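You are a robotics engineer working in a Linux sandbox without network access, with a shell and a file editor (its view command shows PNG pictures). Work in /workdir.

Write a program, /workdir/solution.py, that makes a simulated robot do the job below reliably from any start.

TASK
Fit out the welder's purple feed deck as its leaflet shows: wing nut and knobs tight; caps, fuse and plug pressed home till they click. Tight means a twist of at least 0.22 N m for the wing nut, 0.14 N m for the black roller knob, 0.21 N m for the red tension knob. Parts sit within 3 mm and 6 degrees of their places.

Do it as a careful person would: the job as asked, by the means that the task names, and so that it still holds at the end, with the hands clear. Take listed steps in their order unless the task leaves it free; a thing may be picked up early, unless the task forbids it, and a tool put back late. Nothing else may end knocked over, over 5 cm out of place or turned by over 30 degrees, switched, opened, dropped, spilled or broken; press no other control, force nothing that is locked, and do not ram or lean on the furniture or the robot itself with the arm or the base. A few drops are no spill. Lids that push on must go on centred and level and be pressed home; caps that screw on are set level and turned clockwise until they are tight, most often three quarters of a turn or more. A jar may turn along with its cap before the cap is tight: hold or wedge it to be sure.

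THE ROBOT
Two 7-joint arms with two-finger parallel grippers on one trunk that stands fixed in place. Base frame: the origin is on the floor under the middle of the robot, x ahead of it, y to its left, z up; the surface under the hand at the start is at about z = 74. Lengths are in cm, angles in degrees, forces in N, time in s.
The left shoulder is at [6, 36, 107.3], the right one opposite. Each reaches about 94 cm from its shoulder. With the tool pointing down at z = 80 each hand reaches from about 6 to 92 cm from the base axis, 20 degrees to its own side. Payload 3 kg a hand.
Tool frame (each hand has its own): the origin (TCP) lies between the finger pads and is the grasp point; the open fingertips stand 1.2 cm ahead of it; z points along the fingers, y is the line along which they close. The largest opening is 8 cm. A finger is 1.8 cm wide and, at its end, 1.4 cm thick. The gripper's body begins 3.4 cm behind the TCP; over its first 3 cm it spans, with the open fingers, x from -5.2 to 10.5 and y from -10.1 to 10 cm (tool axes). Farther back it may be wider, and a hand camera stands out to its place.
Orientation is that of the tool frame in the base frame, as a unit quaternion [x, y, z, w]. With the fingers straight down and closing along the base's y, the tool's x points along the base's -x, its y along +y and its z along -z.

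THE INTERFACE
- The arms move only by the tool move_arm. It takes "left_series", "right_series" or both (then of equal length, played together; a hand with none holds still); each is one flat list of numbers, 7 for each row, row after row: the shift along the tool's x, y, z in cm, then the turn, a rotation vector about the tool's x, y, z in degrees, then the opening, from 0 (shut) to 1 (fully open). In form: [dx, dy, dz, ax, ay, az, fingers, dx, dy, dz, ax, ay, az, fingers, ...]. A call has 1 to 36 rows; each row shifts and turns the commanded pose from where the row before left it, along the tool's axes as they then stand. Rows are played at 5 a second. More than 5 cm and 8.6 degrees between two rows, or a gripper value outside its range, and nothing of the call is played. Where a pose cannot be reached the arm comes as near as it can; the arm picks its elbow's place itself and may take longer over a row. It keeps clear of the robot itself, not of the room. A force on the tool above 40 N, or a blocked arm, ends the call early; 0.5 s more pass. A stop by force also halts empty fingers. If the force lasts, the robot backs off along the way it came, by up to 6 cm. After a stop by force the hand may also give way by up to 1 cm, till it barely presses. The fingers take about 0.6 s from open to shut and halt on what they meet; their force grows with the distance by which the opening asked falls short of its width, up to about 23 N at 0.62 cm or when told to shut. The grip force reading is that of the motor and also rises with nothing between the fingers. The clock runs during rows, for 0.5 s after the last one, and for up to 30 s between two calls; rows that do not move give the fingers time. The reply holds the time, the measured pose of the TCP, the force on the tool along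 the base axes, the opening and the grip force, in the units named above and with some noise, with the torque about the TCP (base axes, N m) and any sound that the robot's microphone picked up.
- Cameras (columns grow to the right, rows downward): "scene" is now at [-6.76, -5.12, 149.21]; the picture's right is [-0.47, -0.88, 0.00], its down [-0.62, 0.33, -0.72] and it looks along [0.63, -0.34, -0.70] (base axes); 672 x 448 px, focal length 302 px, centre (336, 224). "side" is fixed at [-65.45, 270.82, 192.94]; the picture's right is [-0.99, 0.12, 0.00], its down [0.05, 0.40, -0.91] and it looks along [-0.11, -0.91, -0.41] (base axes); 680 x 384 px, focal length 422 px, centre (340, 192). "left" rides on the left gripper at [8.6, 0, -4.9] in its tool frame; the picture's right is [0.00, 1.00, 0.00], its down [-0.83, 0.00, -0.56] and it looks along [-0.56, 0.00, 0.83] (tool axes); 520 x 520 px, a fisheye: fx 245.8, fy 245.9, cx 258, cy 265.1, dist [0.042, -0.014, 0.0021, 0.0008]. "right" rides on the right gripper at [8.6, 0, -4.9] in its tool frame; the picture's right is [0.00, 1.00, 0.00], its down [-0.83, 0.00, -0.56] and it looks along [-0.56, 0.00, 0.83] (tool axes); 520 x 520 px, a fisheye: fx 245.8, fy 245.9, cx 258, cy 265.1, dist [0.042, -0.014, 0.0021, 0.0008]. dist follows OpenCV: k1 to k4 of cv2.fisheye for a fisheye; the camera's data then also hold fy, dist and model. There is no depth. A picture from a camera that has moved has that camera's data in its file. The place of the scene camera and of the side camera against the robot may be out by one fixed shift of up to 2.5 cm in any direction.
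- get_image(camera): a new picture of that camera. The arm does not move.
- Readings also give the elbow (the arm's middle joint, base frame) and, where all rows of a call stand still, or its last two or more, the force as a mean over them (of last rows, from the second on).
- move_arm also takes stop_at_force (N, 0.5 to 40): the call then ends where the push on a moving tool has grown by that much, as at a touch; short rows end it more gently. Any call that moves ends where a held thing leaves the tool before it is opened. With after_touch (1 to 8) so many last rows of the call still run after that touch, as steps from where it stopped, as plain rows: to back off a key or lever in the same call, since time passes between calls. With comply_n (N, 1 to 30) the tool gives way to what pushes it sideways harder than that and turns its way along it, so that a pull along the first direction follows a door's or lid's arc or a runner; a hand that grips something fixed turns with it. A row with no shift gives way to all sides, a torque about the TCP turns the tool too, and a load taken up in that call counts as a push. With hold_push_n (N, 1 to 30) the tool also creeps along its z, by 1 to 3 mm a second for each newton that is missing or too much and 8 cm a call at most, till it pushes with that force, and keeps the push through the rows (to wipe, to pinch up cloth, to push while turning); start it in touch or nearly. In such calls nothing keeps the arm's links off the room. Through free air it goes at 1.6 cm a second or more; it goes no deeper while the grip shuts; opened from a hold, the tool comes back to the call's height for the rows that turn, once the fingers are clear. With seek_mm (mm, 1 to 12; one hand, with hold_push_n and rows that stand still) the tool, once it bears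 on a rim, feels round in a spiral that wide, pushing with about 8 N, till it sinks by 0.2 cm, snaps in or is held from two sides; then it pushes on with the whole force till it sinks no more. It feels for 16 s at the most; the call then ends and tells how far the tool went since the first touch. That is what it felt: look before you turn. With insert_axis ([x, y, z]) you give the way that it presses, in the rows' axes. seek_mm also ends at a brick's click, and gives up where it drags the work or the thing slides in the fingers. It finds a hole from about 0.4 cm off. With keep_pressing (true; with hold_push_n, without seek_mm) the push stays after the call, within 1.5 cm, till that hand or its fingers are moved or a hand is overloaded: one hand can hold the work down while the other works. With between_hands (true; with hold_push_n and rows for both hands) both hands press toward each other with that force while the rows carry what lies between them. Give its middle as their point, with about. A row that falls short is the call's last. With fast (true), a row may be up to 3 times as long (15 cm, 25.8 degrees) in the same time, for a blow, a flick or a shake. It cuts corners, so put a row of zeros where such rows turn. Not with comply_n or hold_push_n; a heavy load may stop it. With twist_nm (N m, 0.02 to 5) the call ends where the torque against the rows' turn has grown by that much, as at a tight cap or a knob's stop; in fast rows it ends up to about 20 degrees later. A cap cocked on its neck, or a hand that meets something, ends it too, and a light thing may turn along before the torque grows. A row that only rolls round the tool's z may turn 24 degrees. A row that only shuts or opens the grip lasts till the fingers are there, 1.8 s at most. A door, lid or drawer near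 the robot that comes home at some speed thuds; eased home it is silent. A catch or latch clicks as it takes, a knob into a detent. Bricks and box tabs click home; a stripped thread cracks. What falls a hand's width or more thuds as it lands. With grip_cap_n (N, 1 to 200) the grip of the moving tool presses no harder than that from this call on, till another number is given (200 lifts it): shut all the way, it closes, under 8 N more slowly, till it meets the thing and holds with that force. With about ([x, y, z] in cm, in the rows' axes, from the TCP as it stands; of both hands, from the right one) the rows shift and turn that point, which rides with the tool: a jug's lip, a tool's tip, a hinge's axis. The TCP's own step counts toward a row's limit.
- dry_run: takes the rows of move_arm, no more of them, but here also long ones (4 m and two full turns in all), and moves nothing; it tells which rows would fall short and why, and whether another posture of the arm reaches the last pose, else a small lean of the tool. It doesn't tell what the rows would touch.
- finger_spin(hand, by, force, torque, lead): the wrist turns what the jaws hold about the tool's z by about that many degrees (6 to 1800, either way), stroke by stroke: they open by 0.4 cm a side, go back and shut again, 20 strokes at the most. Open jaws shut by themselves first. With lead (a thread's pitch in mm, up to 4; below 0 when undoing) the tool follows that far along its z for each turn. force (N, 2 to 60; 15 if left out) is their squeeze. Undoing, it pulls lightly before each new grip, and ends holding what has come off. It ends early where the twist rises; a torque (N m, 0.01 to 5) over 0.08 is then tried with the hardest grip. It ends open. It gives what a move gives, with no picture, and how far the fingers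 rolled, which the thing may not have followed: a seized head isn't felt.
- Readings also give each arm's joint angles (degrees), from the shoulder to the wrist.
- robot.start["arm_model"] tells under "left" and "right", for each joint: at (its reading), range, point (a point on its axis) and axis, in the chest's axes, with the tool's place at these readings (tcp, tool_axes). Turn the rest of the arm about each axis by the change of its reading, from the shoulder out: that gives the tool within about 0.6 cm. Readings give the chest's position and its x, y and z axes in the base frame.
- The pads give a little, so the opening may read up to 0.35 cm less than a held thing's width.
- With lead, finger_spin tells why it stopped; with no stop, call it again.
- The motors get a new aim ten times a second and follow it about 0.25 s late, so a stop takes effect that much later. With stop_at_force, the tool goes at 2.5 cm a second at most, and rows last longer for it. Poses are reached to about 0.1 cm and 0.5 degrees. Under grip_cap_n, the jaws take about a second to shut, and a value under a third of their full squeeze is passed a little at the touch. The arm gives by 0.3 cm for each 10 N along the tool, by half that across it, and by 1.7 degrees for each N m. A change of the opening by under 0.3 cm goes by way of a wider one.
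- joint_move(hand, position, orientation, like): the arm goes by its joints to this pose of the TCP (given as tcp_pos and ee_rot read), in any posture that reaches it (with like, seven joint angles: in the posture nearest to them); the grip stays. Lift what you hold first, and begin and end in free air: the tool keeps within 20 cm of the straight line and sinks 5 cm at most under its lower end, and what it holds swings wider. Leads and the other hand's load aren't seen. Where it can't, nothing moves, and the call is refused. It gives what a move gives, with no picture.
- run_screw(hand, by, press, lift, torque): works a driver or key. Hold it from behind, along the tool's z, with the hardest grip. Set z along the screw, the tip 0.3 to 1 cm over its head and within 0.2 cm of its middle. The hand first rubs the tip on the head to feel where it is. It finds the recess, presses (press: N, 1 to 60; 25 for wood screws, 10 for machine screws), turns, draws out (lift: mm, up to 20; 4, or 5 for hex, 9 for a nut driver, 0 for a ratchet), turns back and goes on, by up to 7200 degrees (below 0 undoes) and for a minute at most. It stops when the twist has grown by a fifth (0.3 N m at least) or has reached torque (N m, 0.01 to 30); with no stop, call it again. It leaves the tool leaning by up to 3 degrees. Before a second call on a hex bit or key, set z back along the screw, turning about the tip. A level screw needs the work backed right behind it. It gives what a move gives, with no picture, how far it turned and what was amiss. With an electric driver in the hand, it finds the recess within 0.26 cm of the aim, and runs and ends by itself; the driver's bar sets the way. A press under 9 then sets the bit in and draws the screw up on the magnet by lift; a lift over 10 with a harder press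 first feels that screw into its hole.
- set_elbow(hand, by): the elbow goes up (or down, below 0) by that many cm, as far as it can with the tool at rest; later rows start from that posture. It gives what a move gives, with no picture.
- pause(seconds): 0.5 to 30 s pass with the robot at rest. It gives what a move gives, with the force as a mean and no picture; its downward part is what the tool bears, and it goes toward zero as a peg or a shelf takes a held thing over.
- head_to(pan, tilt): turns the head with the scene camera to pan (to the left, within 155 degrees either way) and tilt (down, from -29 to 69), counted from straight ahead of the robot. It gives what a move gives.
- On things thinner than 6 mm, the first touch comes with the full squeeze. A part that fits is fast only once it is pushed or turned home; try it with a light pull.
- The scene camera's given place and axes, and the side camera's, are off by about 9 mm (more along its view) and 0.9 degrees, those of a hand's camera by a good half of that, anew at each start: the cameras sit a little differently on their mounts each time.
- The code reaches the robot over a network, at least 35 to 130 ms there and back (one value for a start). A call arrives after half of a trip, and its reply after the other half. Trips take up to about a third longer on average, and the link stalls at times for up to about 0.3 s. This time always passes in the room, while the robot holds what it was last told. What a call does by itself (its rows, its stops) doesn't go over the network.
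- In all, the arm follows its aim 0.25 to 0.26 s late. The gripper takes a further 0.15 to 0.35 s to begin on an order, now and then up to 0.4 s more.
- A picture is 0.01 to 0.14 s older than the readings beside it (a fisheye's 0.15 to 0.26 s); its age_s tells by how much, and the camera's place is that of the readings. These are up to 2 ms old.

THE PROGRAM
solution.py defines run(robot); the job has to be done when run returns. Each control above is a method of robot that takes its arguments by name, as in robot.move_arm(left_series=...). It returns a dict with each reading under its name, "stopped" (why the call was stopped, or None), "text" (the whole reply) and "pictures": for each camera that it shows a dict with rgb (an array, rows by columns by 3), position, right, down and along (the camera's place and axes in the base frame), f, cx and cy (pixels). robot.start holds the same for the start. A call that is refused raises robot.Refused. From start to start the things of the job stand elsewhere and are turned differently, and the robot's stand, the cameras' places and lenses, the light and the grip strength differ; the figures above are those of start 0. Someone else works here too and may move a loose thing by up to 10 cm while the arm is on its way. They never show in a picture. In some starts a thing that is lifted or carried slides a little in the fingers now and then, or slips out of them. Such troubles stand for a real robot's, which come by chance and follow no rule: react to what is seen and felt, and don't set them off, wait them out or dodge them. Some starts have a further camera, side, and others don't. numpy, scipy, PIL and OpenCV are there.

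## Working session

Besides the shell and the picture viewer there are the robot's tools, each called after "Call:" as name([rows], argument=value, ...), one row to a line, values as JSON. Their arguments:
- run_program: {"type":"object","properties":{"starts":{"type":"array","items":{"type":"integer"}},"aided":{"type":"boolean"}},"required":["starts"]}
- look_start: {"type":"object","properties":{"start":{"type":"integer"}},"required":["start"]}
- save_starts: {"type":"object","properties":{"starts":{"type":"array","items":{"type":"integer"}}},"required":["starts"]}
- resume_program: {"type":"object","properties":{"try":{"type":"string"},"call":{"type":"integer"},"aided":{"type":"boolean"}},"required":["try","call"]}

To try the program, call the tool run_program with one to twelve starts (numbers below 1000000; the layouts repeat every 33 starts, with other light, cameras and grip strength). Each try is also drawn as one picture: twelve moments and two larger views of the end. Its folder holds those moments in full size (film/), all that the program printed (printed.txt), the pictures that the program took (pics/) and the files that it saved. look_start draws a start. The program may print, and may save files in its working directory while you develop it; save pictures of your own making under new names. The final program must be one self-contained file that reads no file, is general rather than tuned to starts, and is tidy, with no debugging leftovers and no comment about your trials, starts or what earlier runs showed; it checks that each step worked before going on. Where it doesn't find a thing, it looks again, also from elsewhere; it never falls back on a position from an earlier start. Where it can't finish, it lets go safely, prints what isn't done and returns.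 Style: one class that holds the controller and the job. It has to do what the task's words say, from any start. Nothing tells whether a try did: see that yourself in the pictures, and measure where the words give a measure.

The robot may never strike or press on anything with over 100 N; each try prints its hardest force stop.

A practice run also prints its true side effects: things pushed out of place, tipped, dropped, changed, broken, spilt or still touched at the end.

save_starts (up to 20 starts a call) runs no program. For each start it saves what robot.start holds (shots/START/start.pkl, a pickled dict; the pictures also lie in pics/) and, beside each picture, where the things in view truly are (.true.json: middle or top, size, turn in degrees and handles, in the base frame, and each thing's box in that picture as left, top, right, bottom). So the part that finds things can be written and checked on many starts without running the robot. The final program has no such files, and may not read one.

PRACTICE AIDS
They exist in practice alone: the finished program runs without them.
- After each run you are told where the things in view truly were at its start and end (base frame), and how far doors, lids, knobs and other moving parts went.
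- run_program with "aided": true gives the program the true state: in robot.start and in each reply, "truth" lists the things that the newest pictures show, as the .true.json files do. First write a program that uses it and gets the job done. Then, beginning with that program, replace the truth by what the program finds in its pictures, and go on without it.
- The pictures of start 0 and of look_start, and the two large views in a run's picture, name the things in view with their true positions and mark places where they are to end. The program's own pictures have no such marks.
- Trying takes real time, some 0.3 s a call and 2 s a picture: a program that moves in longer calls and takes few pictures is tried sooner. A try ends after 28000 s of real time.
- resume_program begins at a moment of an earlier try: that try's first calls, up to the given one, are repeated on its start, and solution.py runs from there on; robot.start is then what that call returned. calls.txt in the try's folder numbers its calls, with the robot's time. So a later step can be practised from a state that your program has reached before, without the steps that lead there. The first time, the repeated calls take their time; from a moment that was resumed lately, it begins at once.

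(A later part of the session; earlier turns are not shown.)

View /workdir/runs/042_start28/film.png

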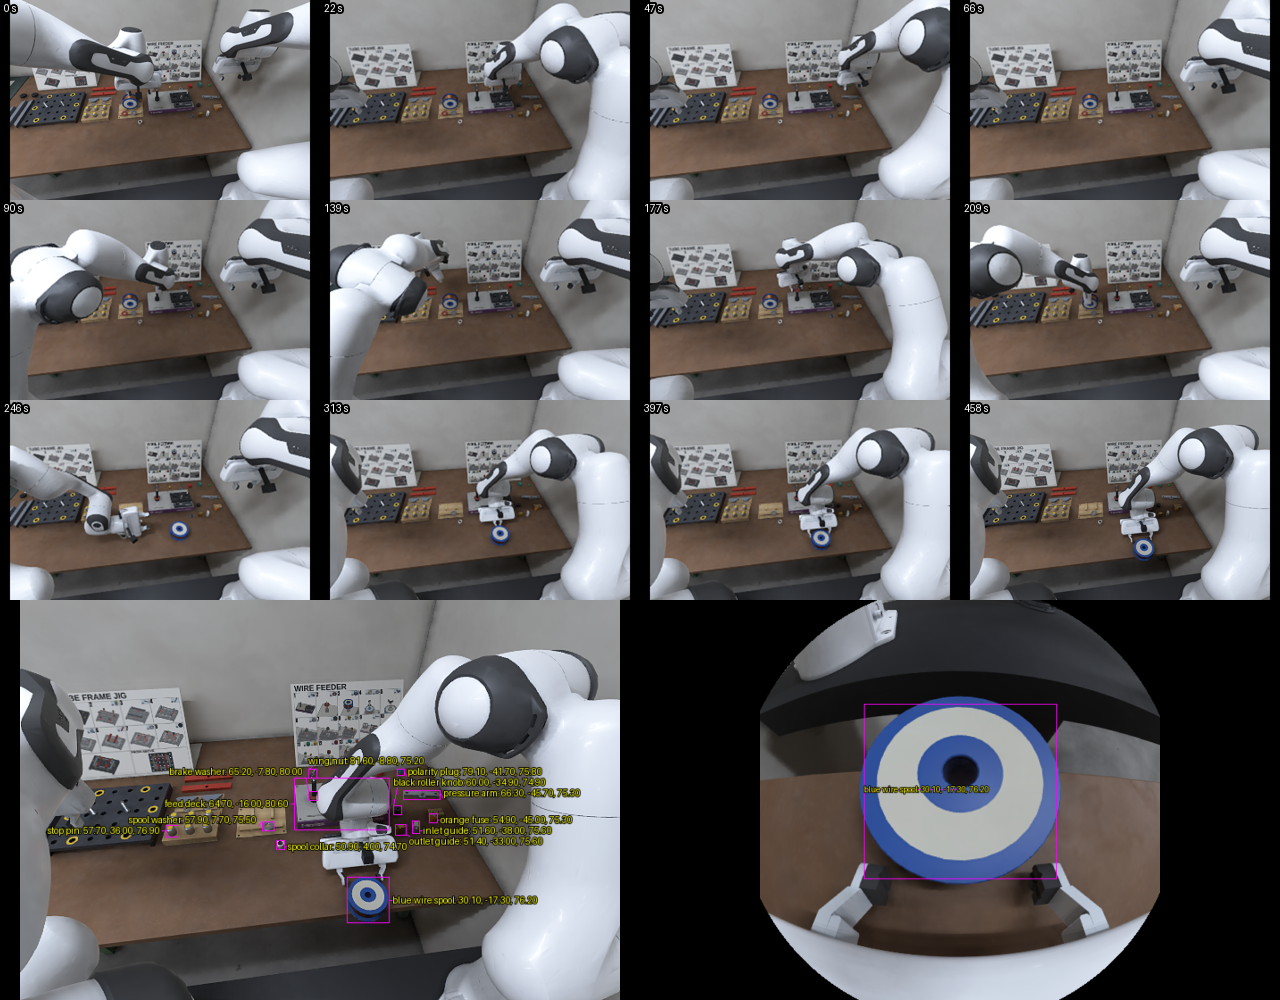

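```bash
cd /workdir && ls data | wc -l; ls runs | cut -c1-3 | uniq -c | tr '\n' ' '; echo; grep -h "slipped" runs/*/printed.txt | sort | uniq -c | sort -rn; grep -l "spool slipped" runs/*/printed.txt data/*/log.txt; grep -l "All parts are fitted" runs/*/printed.txt | wc -l; grep -c "slipped" runs/0{2[5-9],3,4}*/printed.txt | grep -v ":0" | tr '\n' ' '
```

```text
76
      6 029       1 030       8 031      10 032       4 033      10 034       1 035       1 036       1 037       1 038      10 039      12 040      12 041       6 042 
      7 Trying again: the outlet guide slipped out of the fingers.
      6 Trying again: the wing nut slipped out of the fingers.
      3 Trying again: the spool washer slipped out of the fingers.
      3 Trying again: the spool slipped out of the fingers.
      3 Trying again: the pressure arm slipped out of the fingers.
      3 Trying again: the brake washer slipped out of the fingers.
      2 Trying again: the inlet guide slipped out of the fingers.
      2 Trying again: the idler bearing slipped out of the fingers.
      2 Trying again: the drive roller slipped out of the fingers.
      1 Trying again: the red knob slipped out of the fingers.
      1 Trying again: the fuse slipped out of the fingers.
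      1 <run_path>.Trouble: the spool slipped out of the fingers
      1     raise Trouble(f"the {held['name']} slipped out of the fingers")
runs/031_start30/printed.txt
runs/032_start8/printed.txt
runs/041_start126/printed.txt
runs/042_start20/printed.txt
data/031_start30/log.txt
data/032_start8/log.txt
data/041_start126/log.txt
54
runs/029_start20/printed.txt:3 runs/029_start21/printed.txt:2 runs/031_start26/printed.txt:1 runs/031_start30/printed.txt:3 runs/031_start32/printed.txt:1 runs/032_start2/printed.txt:1 runs/032_start8/printed.txt:1 runs/034_start18/printed.txt:1 runs/034_start26/printed.txt:1 runs/039_start110/printed.txt:3 runs/039_start111/printed.txt:1 runs/040_start113/printed.txt:1 runs/040_start115/printed.txt:1 runs/040_start117/printed.txt:1 runs/040_start118/printed.txt:1 runs/040_start119/printed.txt:1 runs/041_start104/printed.txt:3 runs/041_start124/printed.txt:3 runs/041_start125/printed.txt:1 runs/041_start126/printed.txt:1 runs/041_start130/printed.txt:1 runs/041_start135/printed.txt:1 runs/042_start20/printed.txt:2 
```

```bash
cd /workdir && cat src/50_motion.py; tail -12 runs/042_start20/replies.txt | cut -c1-260; tail -5 runs/042_start20/log.txt | cut -c1-200
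```

```text
    # ---- Readings and calls ----

    def pose(self, hand):
        pose = shift(*self.state[hand + "_tcp_pos"] + self.offset[hand])
        pose[:3, :3] = Rotation.from_quat(self.state[hand + "_ee_rot"]).as_matrix()
        return pose

    def joints(self, hand):
        return np.array(self.state[hand + "_joint angles"], float)

    def width(self, hand):
        return self.state[hand + "_width"]

    def force(self, hand):
        return np.array(self.state.get(hand + "_mean force", self.state[hand + "_contact_force"]), float)

    def call(self, hand, control, /, **arguments):
        """Uses a control that leaves the hand's aim where the hand ends. Returns why it stopped."""
        self.state = getattr(self.robot, control)(**arguments)
        self.aim[hand] = self.pose(hand)
        self.heard += re.findall("heard: .*(?:snap|click)", self.state["text"])
        held = self.held[hand]
        if held is not None and (self.width(hand) < 0.4 * held["width"] or "left the tool" in (self.state["stopped"] or "")):
            self.last_seen[held["name"]] = carry(self.held_pose(hand), PARTS[held["name"]]["middle"])
            self.held[hand] = None
            self.tell(hand, "DROP")  #dev
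            self.set_fingers(hand, held["width"] + 0.6)
            raise Trouble(f"the {held['name']} slipped out of the fingers")
        return self.state["stopped"]

    def play(self, hand, poses, rest=0, **options):
        """Leads the hand's aim through the poses, a row for each. Returns why it stopped."""
        poses = list(poses)
        poses += [poses[-1] if poses else self.aim[hand]] * rest
        for first in range(0, len(poses), 36):
            aim, series = self.aim[hand], []
            for pose in poses[first:first + 36]:
                row = inverse(aim) @ pose
                series += [*row[:3, 3], *rotation_vector(row), self.opening[hand] / FULL_OPENING]
                aim = pose
            stopped = self.call(hand, "move_arm", **{hand + "_series": [round(float(v), 5) for v in series]}, **options)
            if stopped:
                return stopped
            distance, angle = gap(aim, self.aim[hand])
            if distance > 1.5 or angle > 8:
                return ASTRAY
            if "hold_push_n" not in options:
                self.aim[hand] = aim
        return None

    def slide(self, hand, goal, step=2.0, rest=0, **options):
        return self.play(hand, way_poses(self.aim[hand], goal, step=step), rest, **options)

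    def move_by(self, hand, offset, step=1.0, rest=0, **options):
        start, along = self.aim[hand], unit(offset)
        stopped = self.slide(hand, shift(*offset) @ start, step, rest, **options)
        if "row's line" in (stopped or ""):
            self.aim[hand] = shift(*along * (along @ (self.pose(hand) - start)[:3, 3])) @ start
        return stopped

    def feel(self, hand, way, force):
        """Moves slowly along the way till the hand meets something. Returns whether it did."""
        return bool(self.move_by(hand, way, step=0.13, stop_at_force=force))

    def set_fingers(self, hand, opening, **options):
        self.opening[hand] = float(np.clip(opening, 0, FULL_OPENING))
        return self.play(hand, [], rest=3, **options)

    def settle(self, hand, goal, within=0.04):
        """Works off the play in the joints till the measured pose is the goal."""
        for _ in range(8):
            error = goal @ inverse(self.pose(hand))
            offset, twist = goal[:3, 3] - self.pose(hand)[:3, 3], rotation_vector(error)
            if np.linalg.norm(offset * [1, 1, 0.4]) < within and np.linalg.norm(twist) < 0.6:
                break
            aim = shift(*(self.aim[hand][:3, 3] + 0.7 * offset)) @ turn(*0.6 * twist) \
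                @ shift(*-self.aim[hand][:3, 3]) @ self.aim[hand]
            if self.slide(hand, aim, stop_at_force=10):
                break

    # ---- Keeping clear of things ----

    def add_thing(self, name, solids, pose):
        corners = carry(pose, np.vstack([piece["corners"] for piece in solids]))
        self.things[name] = {"solids": solids, "pose": pose, "low": corners.min(0), "high": corners.max(0)}

    def slack(self, points, ignore=()):
        """Least room that the points (x, y, z, radius) have, up to 3 cm."""
        least = 3.0
        centres, radii = points[:, :3], points[:, 3]
        low, high = centres - radii[:, None] - least, centres + radii[:, None] + least
        lowest, highest = low.min(0), high.max(0)
        for name, thing in self.things.items():
            if name in ignore or (thing["low"] > highest).any() or (thing["high"] < lowest).any():
                continue
            near = ((low < thing["high"]) & (high > thing["low"])).all(1)
            if near.any():
                least = min(least, (clearance(thing["solids"], thing["pose"], centres[near]) - radii[near]).min())
        return least

    def hand_slack(self, pose, opening, ignore=(), load=None):
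        points = hand_points(opening)
        if load is not None:
            points = np.vstack([points, load])
        return self.slack(placed(pose, points), ignore)

    def arm_slack(self, hand, joints, pose):
        """Room between this arm and the things, and between it and the other arm at its rest."""
        arm = arm_points(self.chain[hand], joints)
        mine, theirs = np.vstack([arm, placed(pose, HAND_BALLS)]), self.resting[OTHER[hand]]
        apart = np.linalg.norm(mine[:, None, :3] - theirs[:, :3], axis=2) - mine[:, 3:] - theirs[:, 3]
        return min(self.slack(arm), apart.min() - 2.0)

    def note_rest(self, hand):
        self.resting[hand] = np.vstack([arm_points(self.chain[hand], self.joints(hand)), placed(self.pose(hand), HAND_BALLS)])

    def trace(self, hand, joints, poses, margin=0.0):
        """The postures of an arm that is led through the poses, up to where it would fail, be strained more or lose its margin."""
        postures = [joints]
        for pose in poses:
            joints = solve_joints(self.chain[hand], joints, pose)
            if joints is None or np.abs(joints - postures[-1]).max() > 25 or strain(joints) > strain(postures[0]) + 4:
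                break
            slack = self.arm_slack(hand, joints, pose)
            if slack < margin:
                break
            postures.append(joints)
            margin = max(margin, min(slack - 0.3, 0.0))
        return postures

    def can_follow(self, hand, joints, poses):
        return len(self.trace(hand, joints, poses)) > len(poses)

    def postures(self, hand, pose):
        """Yields postures that reach the pose and keep clear, the plainest first."""
        chain, side = self.chain[hand], SIDE[hand]
        if too_far(chain, pose):
            return
        bearing = bearing_of(chain, pose)
        roll = wrap(side * (split_turn(pose)[1] - bearing) + 45) - 45
        far = np.hypot(*wrist_reach(chain, pose)[:2])
        joints = np.array([-side * bearing, far - 40, 0, 215 - 1.7 * far, 0, 55, roll])
        cramped = []
        for swivel in (0, 20, 40, 60, -20, -40):
            found = solve_joints(chain, joints, pose, -side * swivel, rounds=30)
            slack = -1 if found is None or strain(found) else self.arm_slack(hand, found, pose)
            if slack >= ARM_MARGIN:
                yield found
            elif slack >= 0:
                cramped.append(found)
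        yield from cramped

    def can_repose(self, hand, start, end):
        """Whether the arm can go from one posture to another by its joints, with the tool staying near the straight way."""
        first, last = (forward(self.chain[hand], joints)[3] for joints in (start, end))
        a, b, least = first[:3, 3], last[:3, 3], min(-0.5, self.arm_slack(hand, start, first))
        for share in np.linspace(0.07, 0.93, 5 + int(np.abs(end - start).max() / 15 + np.linalg.norm(b - a) / 3)):
            between = start + share * (end - start)
            tool = forward(self.chain[hand], between)[3]
            if tool[2, 3] < min(a[2], b[2]) - 4 or np.linalg.norm(tool[:3, 3] - a - share * (b - a)) > 17 \
                    or self.arm_slack(hand, between, tool) < least or self.room(hand, tool) < 1.2:
                return False
        return True

    def reposing(self, hand, start, end, splits=2):
        """The postures through which such a move leads, split up if need be; empty if there is no way."""
        if self.can_repose(hand, start, end):
            return [end]
        chain = self.chain[hand]
        halfway = blend(forward(chain, start)[3], forward(chain, end)[3], 0.5)
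        between = solve_joints(chain, (start + end) / 2, halfway, rounds=20) if splits else None
        if between is None or strain(between) > max(strain(start), 10) or self.arm_slack(hand, between, halfway) < 0:
            return []
        first = self.reposing(hand, start, between, splits - 1)
        second = first and self.reposing(hand, between, end, splits - 1)
        return second and first + second

    def room(self, hand, pose):
        """Room of the hand as it is now, with what it holds, at this pose."""
        return self.hand_slack(pose, self.width(hand), load=self.load(hand))

    def ways(self, hand, start, goal):
        """Yields the corners before and after the leg on which the hand turns, the shortest way first.
        With each bump into something the low ways are given up."""
        def raised(pose, height):
            return shift(z=max(0.0, TABLE + height - pose[2, 3])) @ pose

        def at_ease(pose):
            chain, bearing = self.chain[hand], bearing_of(self.chain[hand], pose)
            inward = np.clip(bearing, *sorted((-8 * SIDE[hand], -50 * SIDE[hand])))
            place = carry(shift(*chain["points"][0][:2], TABLE) @ turn(z=inward), [48, 0, 25])
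            return tool_pose(place, split_turn(pose)[1] + inward - bearing)

        if not self.bumps:
            yield [start], [goal]
        for height in (9, 13, 18, 24)[self.bumps:]:
            if self.bumps or TABLE + height > min(start[2, 3], goal[2, 3]):
                yield [start, raised(start, height)], [raised(goal, height), goal]
        for height in (0, 13, 20):
            yield [start, raised(start, height), at_ease(start)], [at_ease(goal), raised(goal, height), goal]

    def plans(self, hand, goal, then):
        """Yields plans that lead to the goal in a posture from which the arm can go on through the poses of then:
        the rows before the moves by the joints, the postures to which those lead, and the poses from there on."""
        def rows(corners, laps=0):
            legs = [way_poses(a, b, laps) for a, b in zip(corners, corners[1:]) if laps or max(gap(a, b)) > 0.01]
            return [pose for leg in legs for pose in leg + leg[-1:]]

        def free(poses):
            for a, b in zip(poses, poses[1:]):
                for pose in way_poses(a, b, step=1.5):
                    need = min(1.2, *(room + 0.15 * np.hypot(*(pose - end)[:2, 3]) - 0.1 for end, room in ends))
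                    if self.room(hand, pose) < need:
                        return False
            return True

        chain, start, now = self.chain[hand], self.aim[hand], self.joints(hand)
        ends = [(pose, self.room(hand, pose)) for pose in (start, goal)]
        finals = [joints for joints in self.postures(hand, goal) if self.can_follow(hand, joints, then)]
        if not finals or ends[1][1] < 0:
            return
        margin = min(self.arm_slack(hand, now, start), max(0.3, self.arm_slack(hand, finals[0], goal))) - 0.3
        leaps = []
        for margin in (min(margin, ARM_MARGIN), min(margin, 0.0)):
            drifting = []
            for before, after in self.ways(hand, start, goal):
                swing = SIDE[hand] * (finals[0][6] - now[6]) + bearing_of(chain, after[0]) - bearing_of(chain, before[-1])
                laps = round((swing - wrap(split_turn(after[0])[1] - split_turn(before[-1])[1])) / 360)
                poses = [start, *rows(before), *rows([before[-1], after[0]], laps), *rows(after)]
                if not free(poses):
                    continue
                corner, landing = len(rows(before)), len(poses) - 1 - len(rows(after))
                onward = self.trace(hand, now, poses[1:], margin)
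                direct = len(onward) == len(poses) and self.can_follow(hand, onward[-1], then)
                for final in finals[:3]:
                    drift = np.linalg.norm(forward(chain, final)[1][3] - forward(chain, onward[-1])[1][3])
                    if direct and drift < 9:
                        yield poses[1:], [], [goal]
                    elif direct and drift < 18:
                        drifting.append((poses[1:], [], [goal]))
                    wanted = dict(zip(range(len(poses))[::-1], self.trace(hand, final, poses[-2::-1], margin)))
                    shared = sorted((index for index in wanted if index < len(onward) and abs(wanted[index][1]) > 3),
                                    key=lambda index: abs(index - corner))
                    index = next((index for index in shared[::4] if self.can_repose(hand, onward[index], wanted[index])), None)
                    if index is not None:
                        yield poses[1:index + 1], [wanted[index]], poses[index:]
                        break
                    first, last = min(corner, len(onward) - 1), max(landing, min(wanted))
                    leaps.append((poses[1:first + 1], onward[first], wanted[last], poses[last:]))
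                    leaps += [(poses[1:index + 1], onward[index], wanted[index], poses[index:]) for index in shared[:1]]
            yield from drifting
        for first, joints, posture, second in leaps[::-1]:
            postures = self.reposing(hand, joints, posture)
            if postures:
                yield first, postures, second

    def has_failed(self, tool):
        """Whether the hand has met with trouble at about this pose."""
        return any(gap(tool, other)[0] < 0.6 and gap(tool, other)[1] < 14 for other in self.spurned)

    def go(self, hand, goal, then=()):
        """Takes the hand through free air to the goal. Returns False if there is no way."""
        self.park(OTHER[hand])
        return self.travel(hand, goal, then)

    def park(self, hand):
        """Takes the hand out of the other one's way."""
        if hand not in self.parked:
            if not any(self.travel(hand, tool_pose(place, yaw)) for place in PARKING[hand] for yaw in (0, -60 * SIDE[hand])):
                raise Trouble(f"the {hand} arm finds no way to its rest")
            self.parked.add(hand)
            self.note_rest(hand)

    def repose(self, hand, postures, landing):
        """Goes by the joints through the postures, the last of which has the tool at landing. Returns why it stopped."""
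        for posture in postures:
            pose = shift(*-self.offset[hand]) @ (landing if posture is postures[-1] else forward(self.chain[hand], posture)[3])
            try:
                stopped = self.call(hand, "joint_move", hand=hand, position=pose[:3, 3].tolist(), like=posture.tolist(),
                                    orientation=Rotation.from_matrix(pose[:3, :3]).as_quat().tolist())
            except self.robot.Refused as refusal:  #refused
                self.note("REFUSED", self.joints(hand), postures, refusal)  #dev
                stopped = ASTRAY
            if stopped:
                return stopped
        return None

    def follow(self, hand, poses):
        """Plays a long way piece by piece, each only if it is safe from the posture that the arm has come to.
        Returns why it stopped."""
        for first in range(0, len(poses), 18):
            piece = poses[first:first + 18]
            if len(self.trace(hand, self.joints(hand), piece, margin=-9.0)) <= len(piece):
                return ASTRAY
            foreseen = self.trace(hand, self.joints(hand), piece, margin=-9.0)[-1]  #dev
            stopped = self.play(hand, piece)
            if np.abs(self.joints(hand) - foreseen).max() > 8:  #dev
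                self.note("DRIFT", len(piece), len(poses) - first, self.joints(hand), foreseen)  #dev
            if stopped:
                return stopped
        return None

    def travel(self, hand, goal, then=()):
        unsound = []
        for _ in range(6):
            plans = (plan for plan in self.plans(hand, goal, then)
                     if not any(np.abs(posture - other).max() < 10 for posture in plan[1][-1:] for other in unsound))
            first, postures, (landing, *second) = next(plans, (None, [], [None]))
            if first is None:
                break
            self.parked.discard(hand)
            if len(postures) > 1 or postures and gap(landing, ([self.aim[hand]] + first)[-1])[0] > 2:  #dev
                self.note("LEAP", self.joints(hand), postures, landing[:3, 3])  #dev
            stopped = self.follow(hand, first)
            if not stopped:
                unsound += postures[-1:]
                stopped = self.repose(hand, postures, landing) or self.follow(hand, second)
            if not stopped:
                return True
            if stopped != ASTRAY:
                self.bumps += 1
                self.spurned.append(goal)
                raise Trouble(f"the {hand} arm was stopped on its way ({stopped})")
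            self.note("ASTRAY", hand, self.joints(hand))  #dev
        return False
[112] move_arm {'left_series': 14} J[28, 34, 0, 101, 0, 46, -62]
[113] move_arm {'left_series': 1} J[28, 34, 0, 101, 0, 45, -62]
[114] get_image {'camera': 'left'} 
[115] move_arm {'left_series': 1, 'stop_at_force': 10} J[28, 34, 0, 101, 0, 46, -62]
[116] move_arm {'left_series': 1, 'stop_at_force': 10} J[28, 34, 0, 101, 0, 45, -62]
[117] move_arm {'left_series': 17, 'stop_at_force': 4} J[30, 38, -1, 101, 1, 42, -62]
[118] move_arm {'left_series': 3} J[30, 38, -1, 101, 1, 41, -62]
[119] move_arm {'left_series': 1} J[30, 38, -1, 101, 1, 41, -62]
[120] get_image {'camera': 'left'} 
[121] move_arm {'left_series': 4} J[29, 35, -1, 101, 1, 44, -62]
[122] move_arm {'left_series': 18} J[28, 24, 1, 100, 4, 54, -60] stopped in row 7 (left hand): the held thing left the tool; the commanded pose is now the measured one
[123] move_arm {'left_series': 3} J[28, 24, 1, 100, 4, 54, -60]
[114] 219.4 refit spool [ 1.82 25.51  5.58] moved 0.02 yaw 0.28 share 0.80 miss (array([ 0.04, -0.03, -0.05]), 90)
[118] 226.8 shut [ 0.01  0.   -0.03] | at [-0.43 25.48  9.25] yaw -89.84 F [-0.47  0.05  0.05] T [ 0.01 -0.04 -0.02] w 4.40 32.70 None 
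[120] 227.6 picture 26 left [64.21  4.52 83.22] yaw -89.84 tip 0.26
[120] 227.6 hold spool moved [-0.01  0.06  0.05] [ 0. -0. -0.] share 0.74 true-held (array([ 0.08, -0.01, -0.05]), 90)
[122] 231.6 DROP | at [-0.69 24.3  24.14] yaw -85.78 F [-0.4  0.   0.2] T [-0.01  0.01 -0.03] w 0.02 25.50 stopped in row 7 (left hand): the held thing left the tool; the commanded pose is now the mea
```

```bash
cd /workdir && for r in 031_start30 032_start8 041_start126; do echo == $r; grep -B2 -A9 "spool slipped" data/$r/log.txt | grep -v picture | cut -c1-200; tail -2 runs/$r/printed.txt; done; grep -v picture runs/042_start3/log.txt | grep -A4 TESTDROP | cut -c1-200; cat src/40_vision.py | sed -n 1,110p
```

```text
== 031_start30
[110] 210.6 hold spool moved [-0.    0.03  0.05] [ 0. -0. -0.] share 0.74 true-held (array([-0.01,  0.07, -0.05]), 90)
[112] 213.3 DROP | at [-0.32 25.2  12.28] yaw -88.38 F [ 1.  -0.7 -0.9] T [0.01 0.04 0.  ] w 0.01 16.20 stopped in row 2 (right hand): the held thing left the tool; the commanded pose is now the measu
[113] 215.1 TROUBLE the spool slipped out of the fingers
[113] 215.1 CHECKPOINT lost spool113
[122] 229.2 SEARCH spool [-0.46 25.07  1.61] 19 0.78 (90, (array([ 0.03,  0.01, -0.05]), 90)) (array([ 0.09, 19.2 ,  0.21]), -90.0, 90)
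[133] 252.7 SEARCH spool [ 0.05 19.19  5.56] 13 0.73 (90, (array([ 0.02,  0.05, -0.05]), 90)) (array([ 0.09, 19.2 ,  0.21]), -90.0, 90)
[133] 252.7 TAKE spool right lean 0 yaw -89.98 opening 5.60 turns False
Trying again: test drop.
Trying again: test drop.
== 032_start8
[106] 221.3 deck seen off [ 0.01 -0.01] -0.09 0.82
[109] 225.6 DROP | at [ 0.6  13.   15.26] yaw 0.16 F [ 0.1 -2.8 -0.4] T [-0.07 -0.01 -0.02] w 0.00 20.10 stopped in row 1 (right hand): the force on the tool passed its limit at 47 N (the readings are
[110] 227.4 TROUBLE the spool slipped out of the fingers
[110] 227.4 CHECKPOINT lost spool110
[119] 243.8 POST spool 1.68 0.05 (array([0.82, 3.99, 4.01]), 2.0, 90)
[124] 255.5 LEAP [ 23.2  39.8  17.   85.9  30.5  37.9 -77.3] [array([ 67.98,  34.43, -25.37, 100.4 ,  77.31,  18.57, -78.01]), array([ 91.79,  44.81, -48.47, 102.06,  97.27,  16.1 , -69.94]), array([1
[131] 263.6 SEARCH spool [0.68 9.26 5.  ] 19 0.00 False (array([0.82, 3.99, 4.01]), 2.0, 90)
Trying again: the drive roller does not go onto its place.
All parts are fitted.
== 041_start126
[124] 217.8 hold spool moved [-0.03  0.05  0.1 ] [-0. -0.  0.] share 0.60 true-held (array([ 0.04, -0.08, -0.17]), 90)
[125] 220.2 DROP | at [-0.34 25.49 12.1 ] yaw -89.60 F [ 0.  -0.3 -0.2] T [ 0.    0.01 -0.01] w 0.00 28.00 stopped in row 4 (right hand): the held thing left the tool; the commanded pose is now the me
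[126] 222.0 TROUBLE the spool slipped out of the fingers
[126] 222.0 CHECKPOINT lost spool126
[135] 235.8 SEARCH spool [-0.39 25.49  1.59] 19 0.80 (90, (array([-0.01, -0.1 , -0.05]), 90)) (array([-0.26, 25.33,  0.19]), -90.0, 90)
[144] 254.8 SEARCH spool [-0.3  25.43  5.54] 13 0.81 (90, (array([-0.02, -0.11, -0.05]), 90)) (array([-0.26, 25.33,  0.19]), -90.0, 90)
[144] 254.8 TAKE spool right lean 0 yaw -89.80 opening 5.60 turns False
Trying again: the spool slipped out of the fingers.
All parts are fitted.
[133] 246.6 TESTDROP spool -10.79 -0.36 | at [-10.8    7.63  15.46] yaw 0.16 F [ 0.    0.29 -0.08] T [ 0.01  0.05 -0.02] w 8.00 0.00 None 
[133] 246.6 CHECKPOINT flat
[133] 246.6 CHECKPOINT lost spool133
[142] 260.1 SEARCH spool [-10.77  -0.18   0.98] 19 0.00 False (array([-74.  ,  -7.85, -75.82]), 97.0, 90)
[151] 271.7 POST spool 1.49 0.00 (array([-74.  ,  -7.85, -75.82]), 97.0, 90)


# ---- Seeing. ----

def make_view(picture, tool, opening, mount, offset=np.zeros(3)):
    nominal = shift(*picture["position"] + offset)
    nominal[:3, :3] = Rotation.from_matrix(np.array([picture[axis] for axis in ("right", "down", "along")]).T).as_matrix()
    lens = {"dist": picture["dist"], "focal": np.array([picture["f"], picture["fy"]]),
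            "centre": np.array([picture["cx"], picture["cy"]])}
    rgb = np.ascontiguousarray(picture["rgb"])
    jaws = [tool @ turn(z=angle) @ shift(y=opening / 2) for angle in (0, 180)]
    return {"rgb": rgb, "soft": cv2.GaussianBlur(rgb.astype(np.float32), (0, 0), 0.6), "lens": lens,
            "nominal": nominal, "camera": nominal @ nudge(mount), "tool": tool,
            "covers": [(GRIPPER_SOLIDS, tool), *((FINGER_SOLIDS, jaw) for jaw in jaws)]}


def in_sight(view, points, covers=()):
    """Which points lie in the picture and behind neither the hand nor one of the covers (solids, pose)."""
    pixels = project(view["lens"], view["camera"], points)
    seen = ((pixels > 3) & (pixels < len(view["rgb"]) - 4)).all(1) & (np.hypot(*(pixels - view["lens"]["centre"]).T) < 267)
    for solids, pose in (*view["covers"], *covers):
        if seen.any():
            seen[seen] = ~hidden(solids, pose, view["camera"][:3, 3], points[seen], margin=0.0)
    return seen


def drawn_edges(view, solids, pose, covers):
    """The points, in the thing's frame, of its edges that are in sight; their pixels and directions in the picture."""
    edges = visible_edges(solids, pose, view["camera"][:3, 3])
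    edges = edges[in_sight(view, carry(pose, edges[:, :3]), covers)]
    pixels, ahead = (project(view["lens"], view["camera"], carry(pose, edges[:, :3] + step * edges[:, 3:])) for step in (0, 0.01))
    return edges[:, :3], pixels, unit(ahead - pixels)


def find_edges(view, pixels, along, reach):
    """For each pixel of a model's edge: the edge's normal, how far off the picture has it, and a weight."""
    normals = np.c_[along[:, 1], -along[:, 0]]
    step = 0.25 if reach < 5 else 0.5
    half = int(0.5 / step)
    offsets = np.arange(-reach - 1, reach + 1.01, step)
    line = pixels[:, None] + offsets[:, None] * normals[:, None]
    profile = sum(sample(view["soft"], line + k * along[:, None]) for k in (-1, 0, 1)) / 3
    slope = np.linalg.norm(profile[:, 2 * half:] - profile[:, :-2 * half], axis=2)
    offsets, inner = offsets[half:-half], slope[:, 1:-1]
    merit = np.sqrt(inner) * np.exp(-0.5 * (offsets[1:-1] / (0.6 * reach)) ** 2) \
        * ((inner >= slope[:, :-2]) & (inner > slope[:, 2:]))
    best = merit.argmax(1) + 1
    before, peak, after = (slope[np.arange(len(best)), best + k] for k in (-1, 0, 1))
    found = offsets[best] + step * np.clip(0.5 * (before - after) / np.minimum(before - 2 * peak + after, -1e-6), -1, 1)
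    return normals, found, np.minimum(peak / 20, 1) * ((merit.max(1) > 0) & (peak > 4))


def fit_edges(solids, pose, views, spread, reaches, covers=(), mount=None, axes=None):
    """Moves a thing till its edges lie on those of the pictures.

    spread tells how uncertain the pose is, along and about its own axes or those of the pose axes. With mount,
    the camera's seat on the hand is fitted too, in place. Returns the pose and the share of the edges that match.
    """
    axes = pose if axes is None else axes
    start, within, moved = pose, inverse(axes) @ pose, np.zeros(6)
    stiffness = 1 / np.square(np.r_[spread, [] if mount is None else [0.8] * 3 + [0.9] * 3] + 1e-6)
    steps = 1e-3 * np.eye(6)
    share = 0.0
    for reach in reaches:
        rates, misses, weights = [], [], []
        for view in views:
            points, pixels, along = drawn_edges(view, solids, pose, covers)
            if len(points) < 3:
                continue
            normals, miss, weight = find_edges(view, pixels, along, reach)
            trials = [(view["camera"], carry(axes @ nudge(moved + step) @ within, points)) for step in steps]
            if mount is not None:
                trials += [(view["nominal"] @ nudge(mount + step), carry(pose, points)) for step in steps]
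            rates.append(np.transpose([((project(view["lens"], *trial) - pixels) * normals).sum(1) / 1e-3
                                       for trial in trials]))
            misses.append(miss)
            weights.append(weight)
        if not rates:
            return start, 0.0
        rate, miss, weight = np.vstack(rates), np.concatenate(misses), np.concatenate(weights)
        so_far = moved if mount is None else np.r_[moved, mount]
        change = np.zeros(len(so_far))
        for _ in range(6):
            trust = weight / (1 + ((miss - rate @ change) / (0.25 * reach)) ** 2) / max(1.0, reach / 1.5) ** 2
            change = np.linalg.solve(rate.T @ (rate * trust[:, None]) + np.diag(stiffness),
                                     rate.T @ (trust * miss) - stiffness * so_far)
        moved += change[:6]
        pose = axes @ nudge(moved) @ within
        if mount is not None:
            mount += change[6:]
            for view in views:
                view["camera"] = view["nominal"] @ nudge(mount)
        share = np.mean((np.abs(miss - rate @ change) < 0.8) & (weight > 0))
    return pose, share


def ground_grid(pose, length, width, cell):
    """Points of a patch in the pose's x-y plane; rows run along x, columns along y."""
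    xs, ys = (np.arange(-size / 2, size / 2 + 1e-6, cell) for size in (length, width))
    return carry(pose, np.stack([*np.meshgrid(xs, ys, indexing="ij"), np.zeros((len(xs), len(ys)))], -1))


def unwarp(view, points, covers=()):
    """The colours at an array of points, and which of them are in sight."""
    seen = in_sight(view, points.reshape(-1, 3), covers).reshape(points.shape[:-1])
    return sample(view["soft"], project(view["lens"], view["camera"], points)), seen


def spot_deck(view):
    """The pose of the deck, by its pale top, dark plates and purple sides; None if the picture does not show it."""
```

View /workdir/runs/042_start20/film.png

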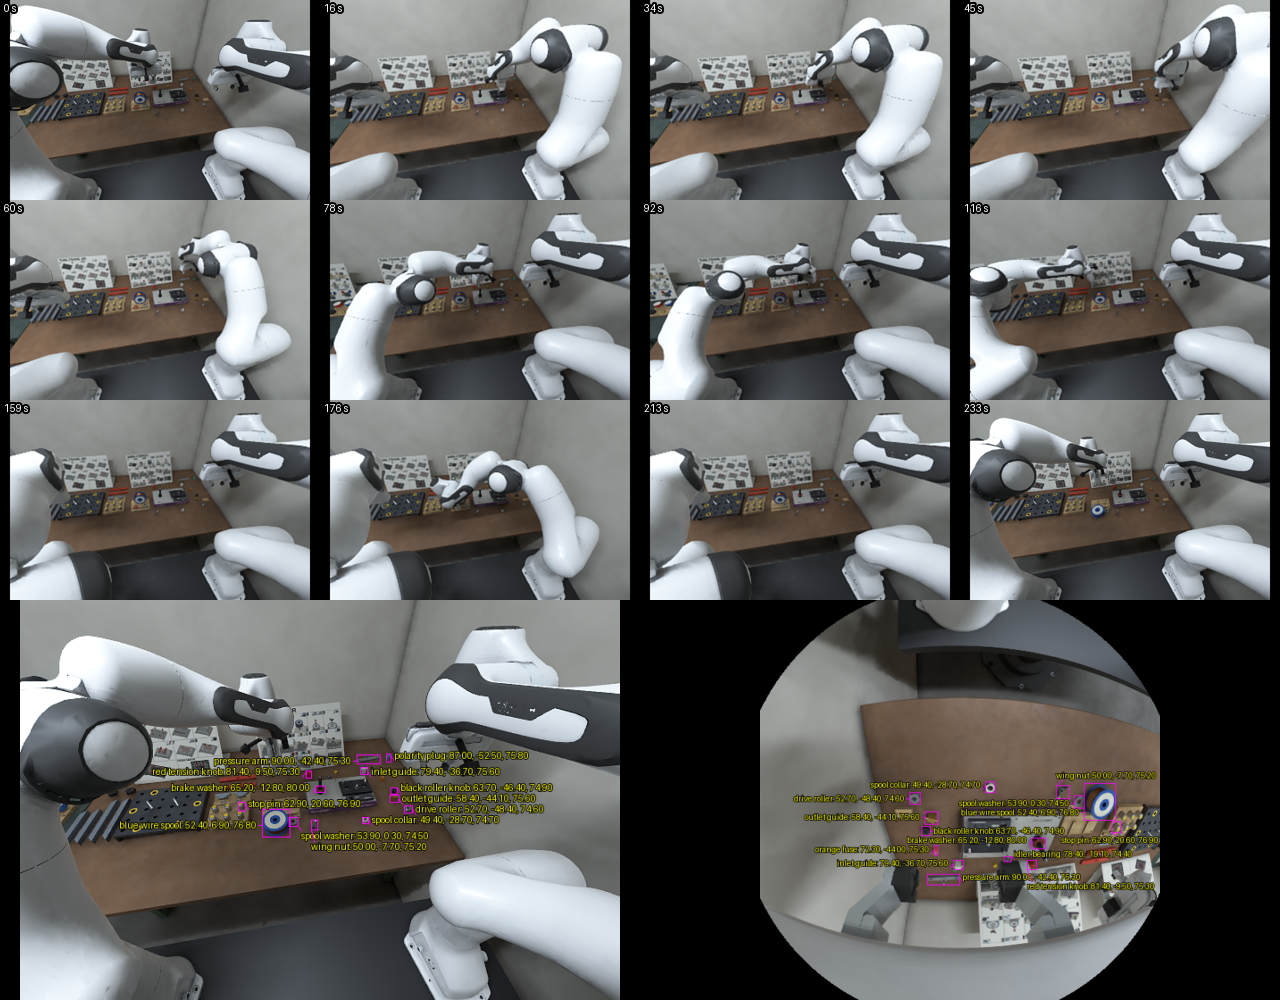

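```bash
cd /workdir && cat offj.py; sed -n 110,205p src/40_vision.py | grep -A8 "def log_colours\|def known_mean"; cat keep.sh; cat resume.txt; ls data | tr '\n' ' '; nproc
```

```text
"""offline job object with survey views"""
from lib import *
import lib,types
src=''.join(open(f).read() for f in sorted(glob.glob('/workdir/src/[4-8]*.py')) if f>'/workdir/src/49')
exec(compile(src,'cls','exec'),lib.__dict__); FeedDeckFitter=lib.FeedDeckFitter
np.set_printoptions(precision=2)
def job(run,level=0):
    V,deck,leaf,T,A=survey_of(run); d=(glob.glob(f'/workdir/data/{run}')+glob.glob(f'/workdir/runs/{run}'))[0]
    j=FeedDeckFitter.__new__(FeedDeckFitter); n,keep,j.state,_=pickle.load(open(d+'/ck_surveyed.pkl','rb')); j.__dict__.update(keep); j.relief=None
    wall=j.things['wall']; j.things={}; j.add_thing('deck',DECK,deck); j.add_thing("table", [solid(rectangle(110, 300), -5, 0, drawn="")], shift(75, 0, TABLE)); j.add_thing("unseen", [solid(rectangle(110, 300), 0, 10.6, drawn="")], shift(75, 0, TABLE))
    j.add_thing('wall',[solid(rectangle(20, 300, 10), -TABLE, 150, drawn="")],wall['pose'])
    for i,l in enumerate(leaf): j.add_thing(f'leaflet {i}',*l)
    j.lines=[]
    def note(*w,level=0,**k):
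        j.lines.append(w)
        if level<=j.level: print(*[f'{x:.2f}' if isinstance(x,float) else x for x in w])
    j.level=level; j.note=note; j.T=T
    j.true_miss=lambda n,p:(np.array(T[n]['centre'])-carry(p,PARTS[n]['middle']))
    return j,V,A
def log_colours(colours):
    """Brightness and two measures of hue that do not change with it."""
    logs = np.log(np.asarray(colours, np.float32) + 4)
    return np.stack([logs.mean(-1), logs[..., 0] - logs[..., 1], logs[..., 1] - logs[..., 2]], -1)


def balance(views, deck):
    """The hue of the deck's pale top and of the table round it, as this camera shows them."""
    hues = []
--
def known_mean(values, axis, least=1):
    """Mean of the values that are not NaN; NaN where fewer than least are."""
    count = np.sum(~np.isnan(values), axis)
    return np.where(count >= least, np.nansum(values, axis) / np.maximum(count, 1), np.nan)


def table_edge(views, start, breadth, covers=()):
    """How far along the x of the start pose the table ends; None if it is not seen to."""
    cell, length = 0.2, 40.0
#!/bin/bash
# keep.sh run... : copy logs and hand pictures out of runs/ before they are cleaned
cd /workdir; for r in "$@"; do for d in runs/$r; do b=$(basename $d); mkdir -p data/$b/pics; cp $d/log.pkl $d/log.txt $d/ck_surveyed.pkl data/$b/ 2>/dev/null; cp $d/pics/*_left.* $d/pics/*_right.* data/$b/pics/ 2>/dev/null; done; done
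034_start26/ck_green_cap.pkl
034_start29/ck_pressure_arm.pkl
034_start31/ck_pressure_arm.pkl
027_start14 027_start15 027_start16 027_start17 027_start19 027_start5 029_start20 029_start21 029_start22 029_start23 029_start24 029_start25 031_start0 031_start1 031_start26 031_start27 031_start28 031_start30 031_start31 031_start32 032_start10 032_start11 032_start12 032_start2 032_start3 032_start4 032_start6 032_start7 032_start8 032_start9 033_start13 033_start18 033_start29 033_start3 034_start0 034_start1 034_start13 034_start14 034_start15 034_start18 034_start26 034_start29 034_start31 034_start5 040_start112 040_start113 040_start114 040_start115 040_start116 040_start117 040_start118 040_start119 040_start120 040_start121 040_start122 040_start123 041_start100 041_start104 041_start124 041_start125 041_start126 041_start127 041_start128 041_start129 041_start130 041_start131 041_start132 041_start135 042_start0 042_start12 042_start20 042_start28 042_start3 042_start7 cases hues.pkl 2
```

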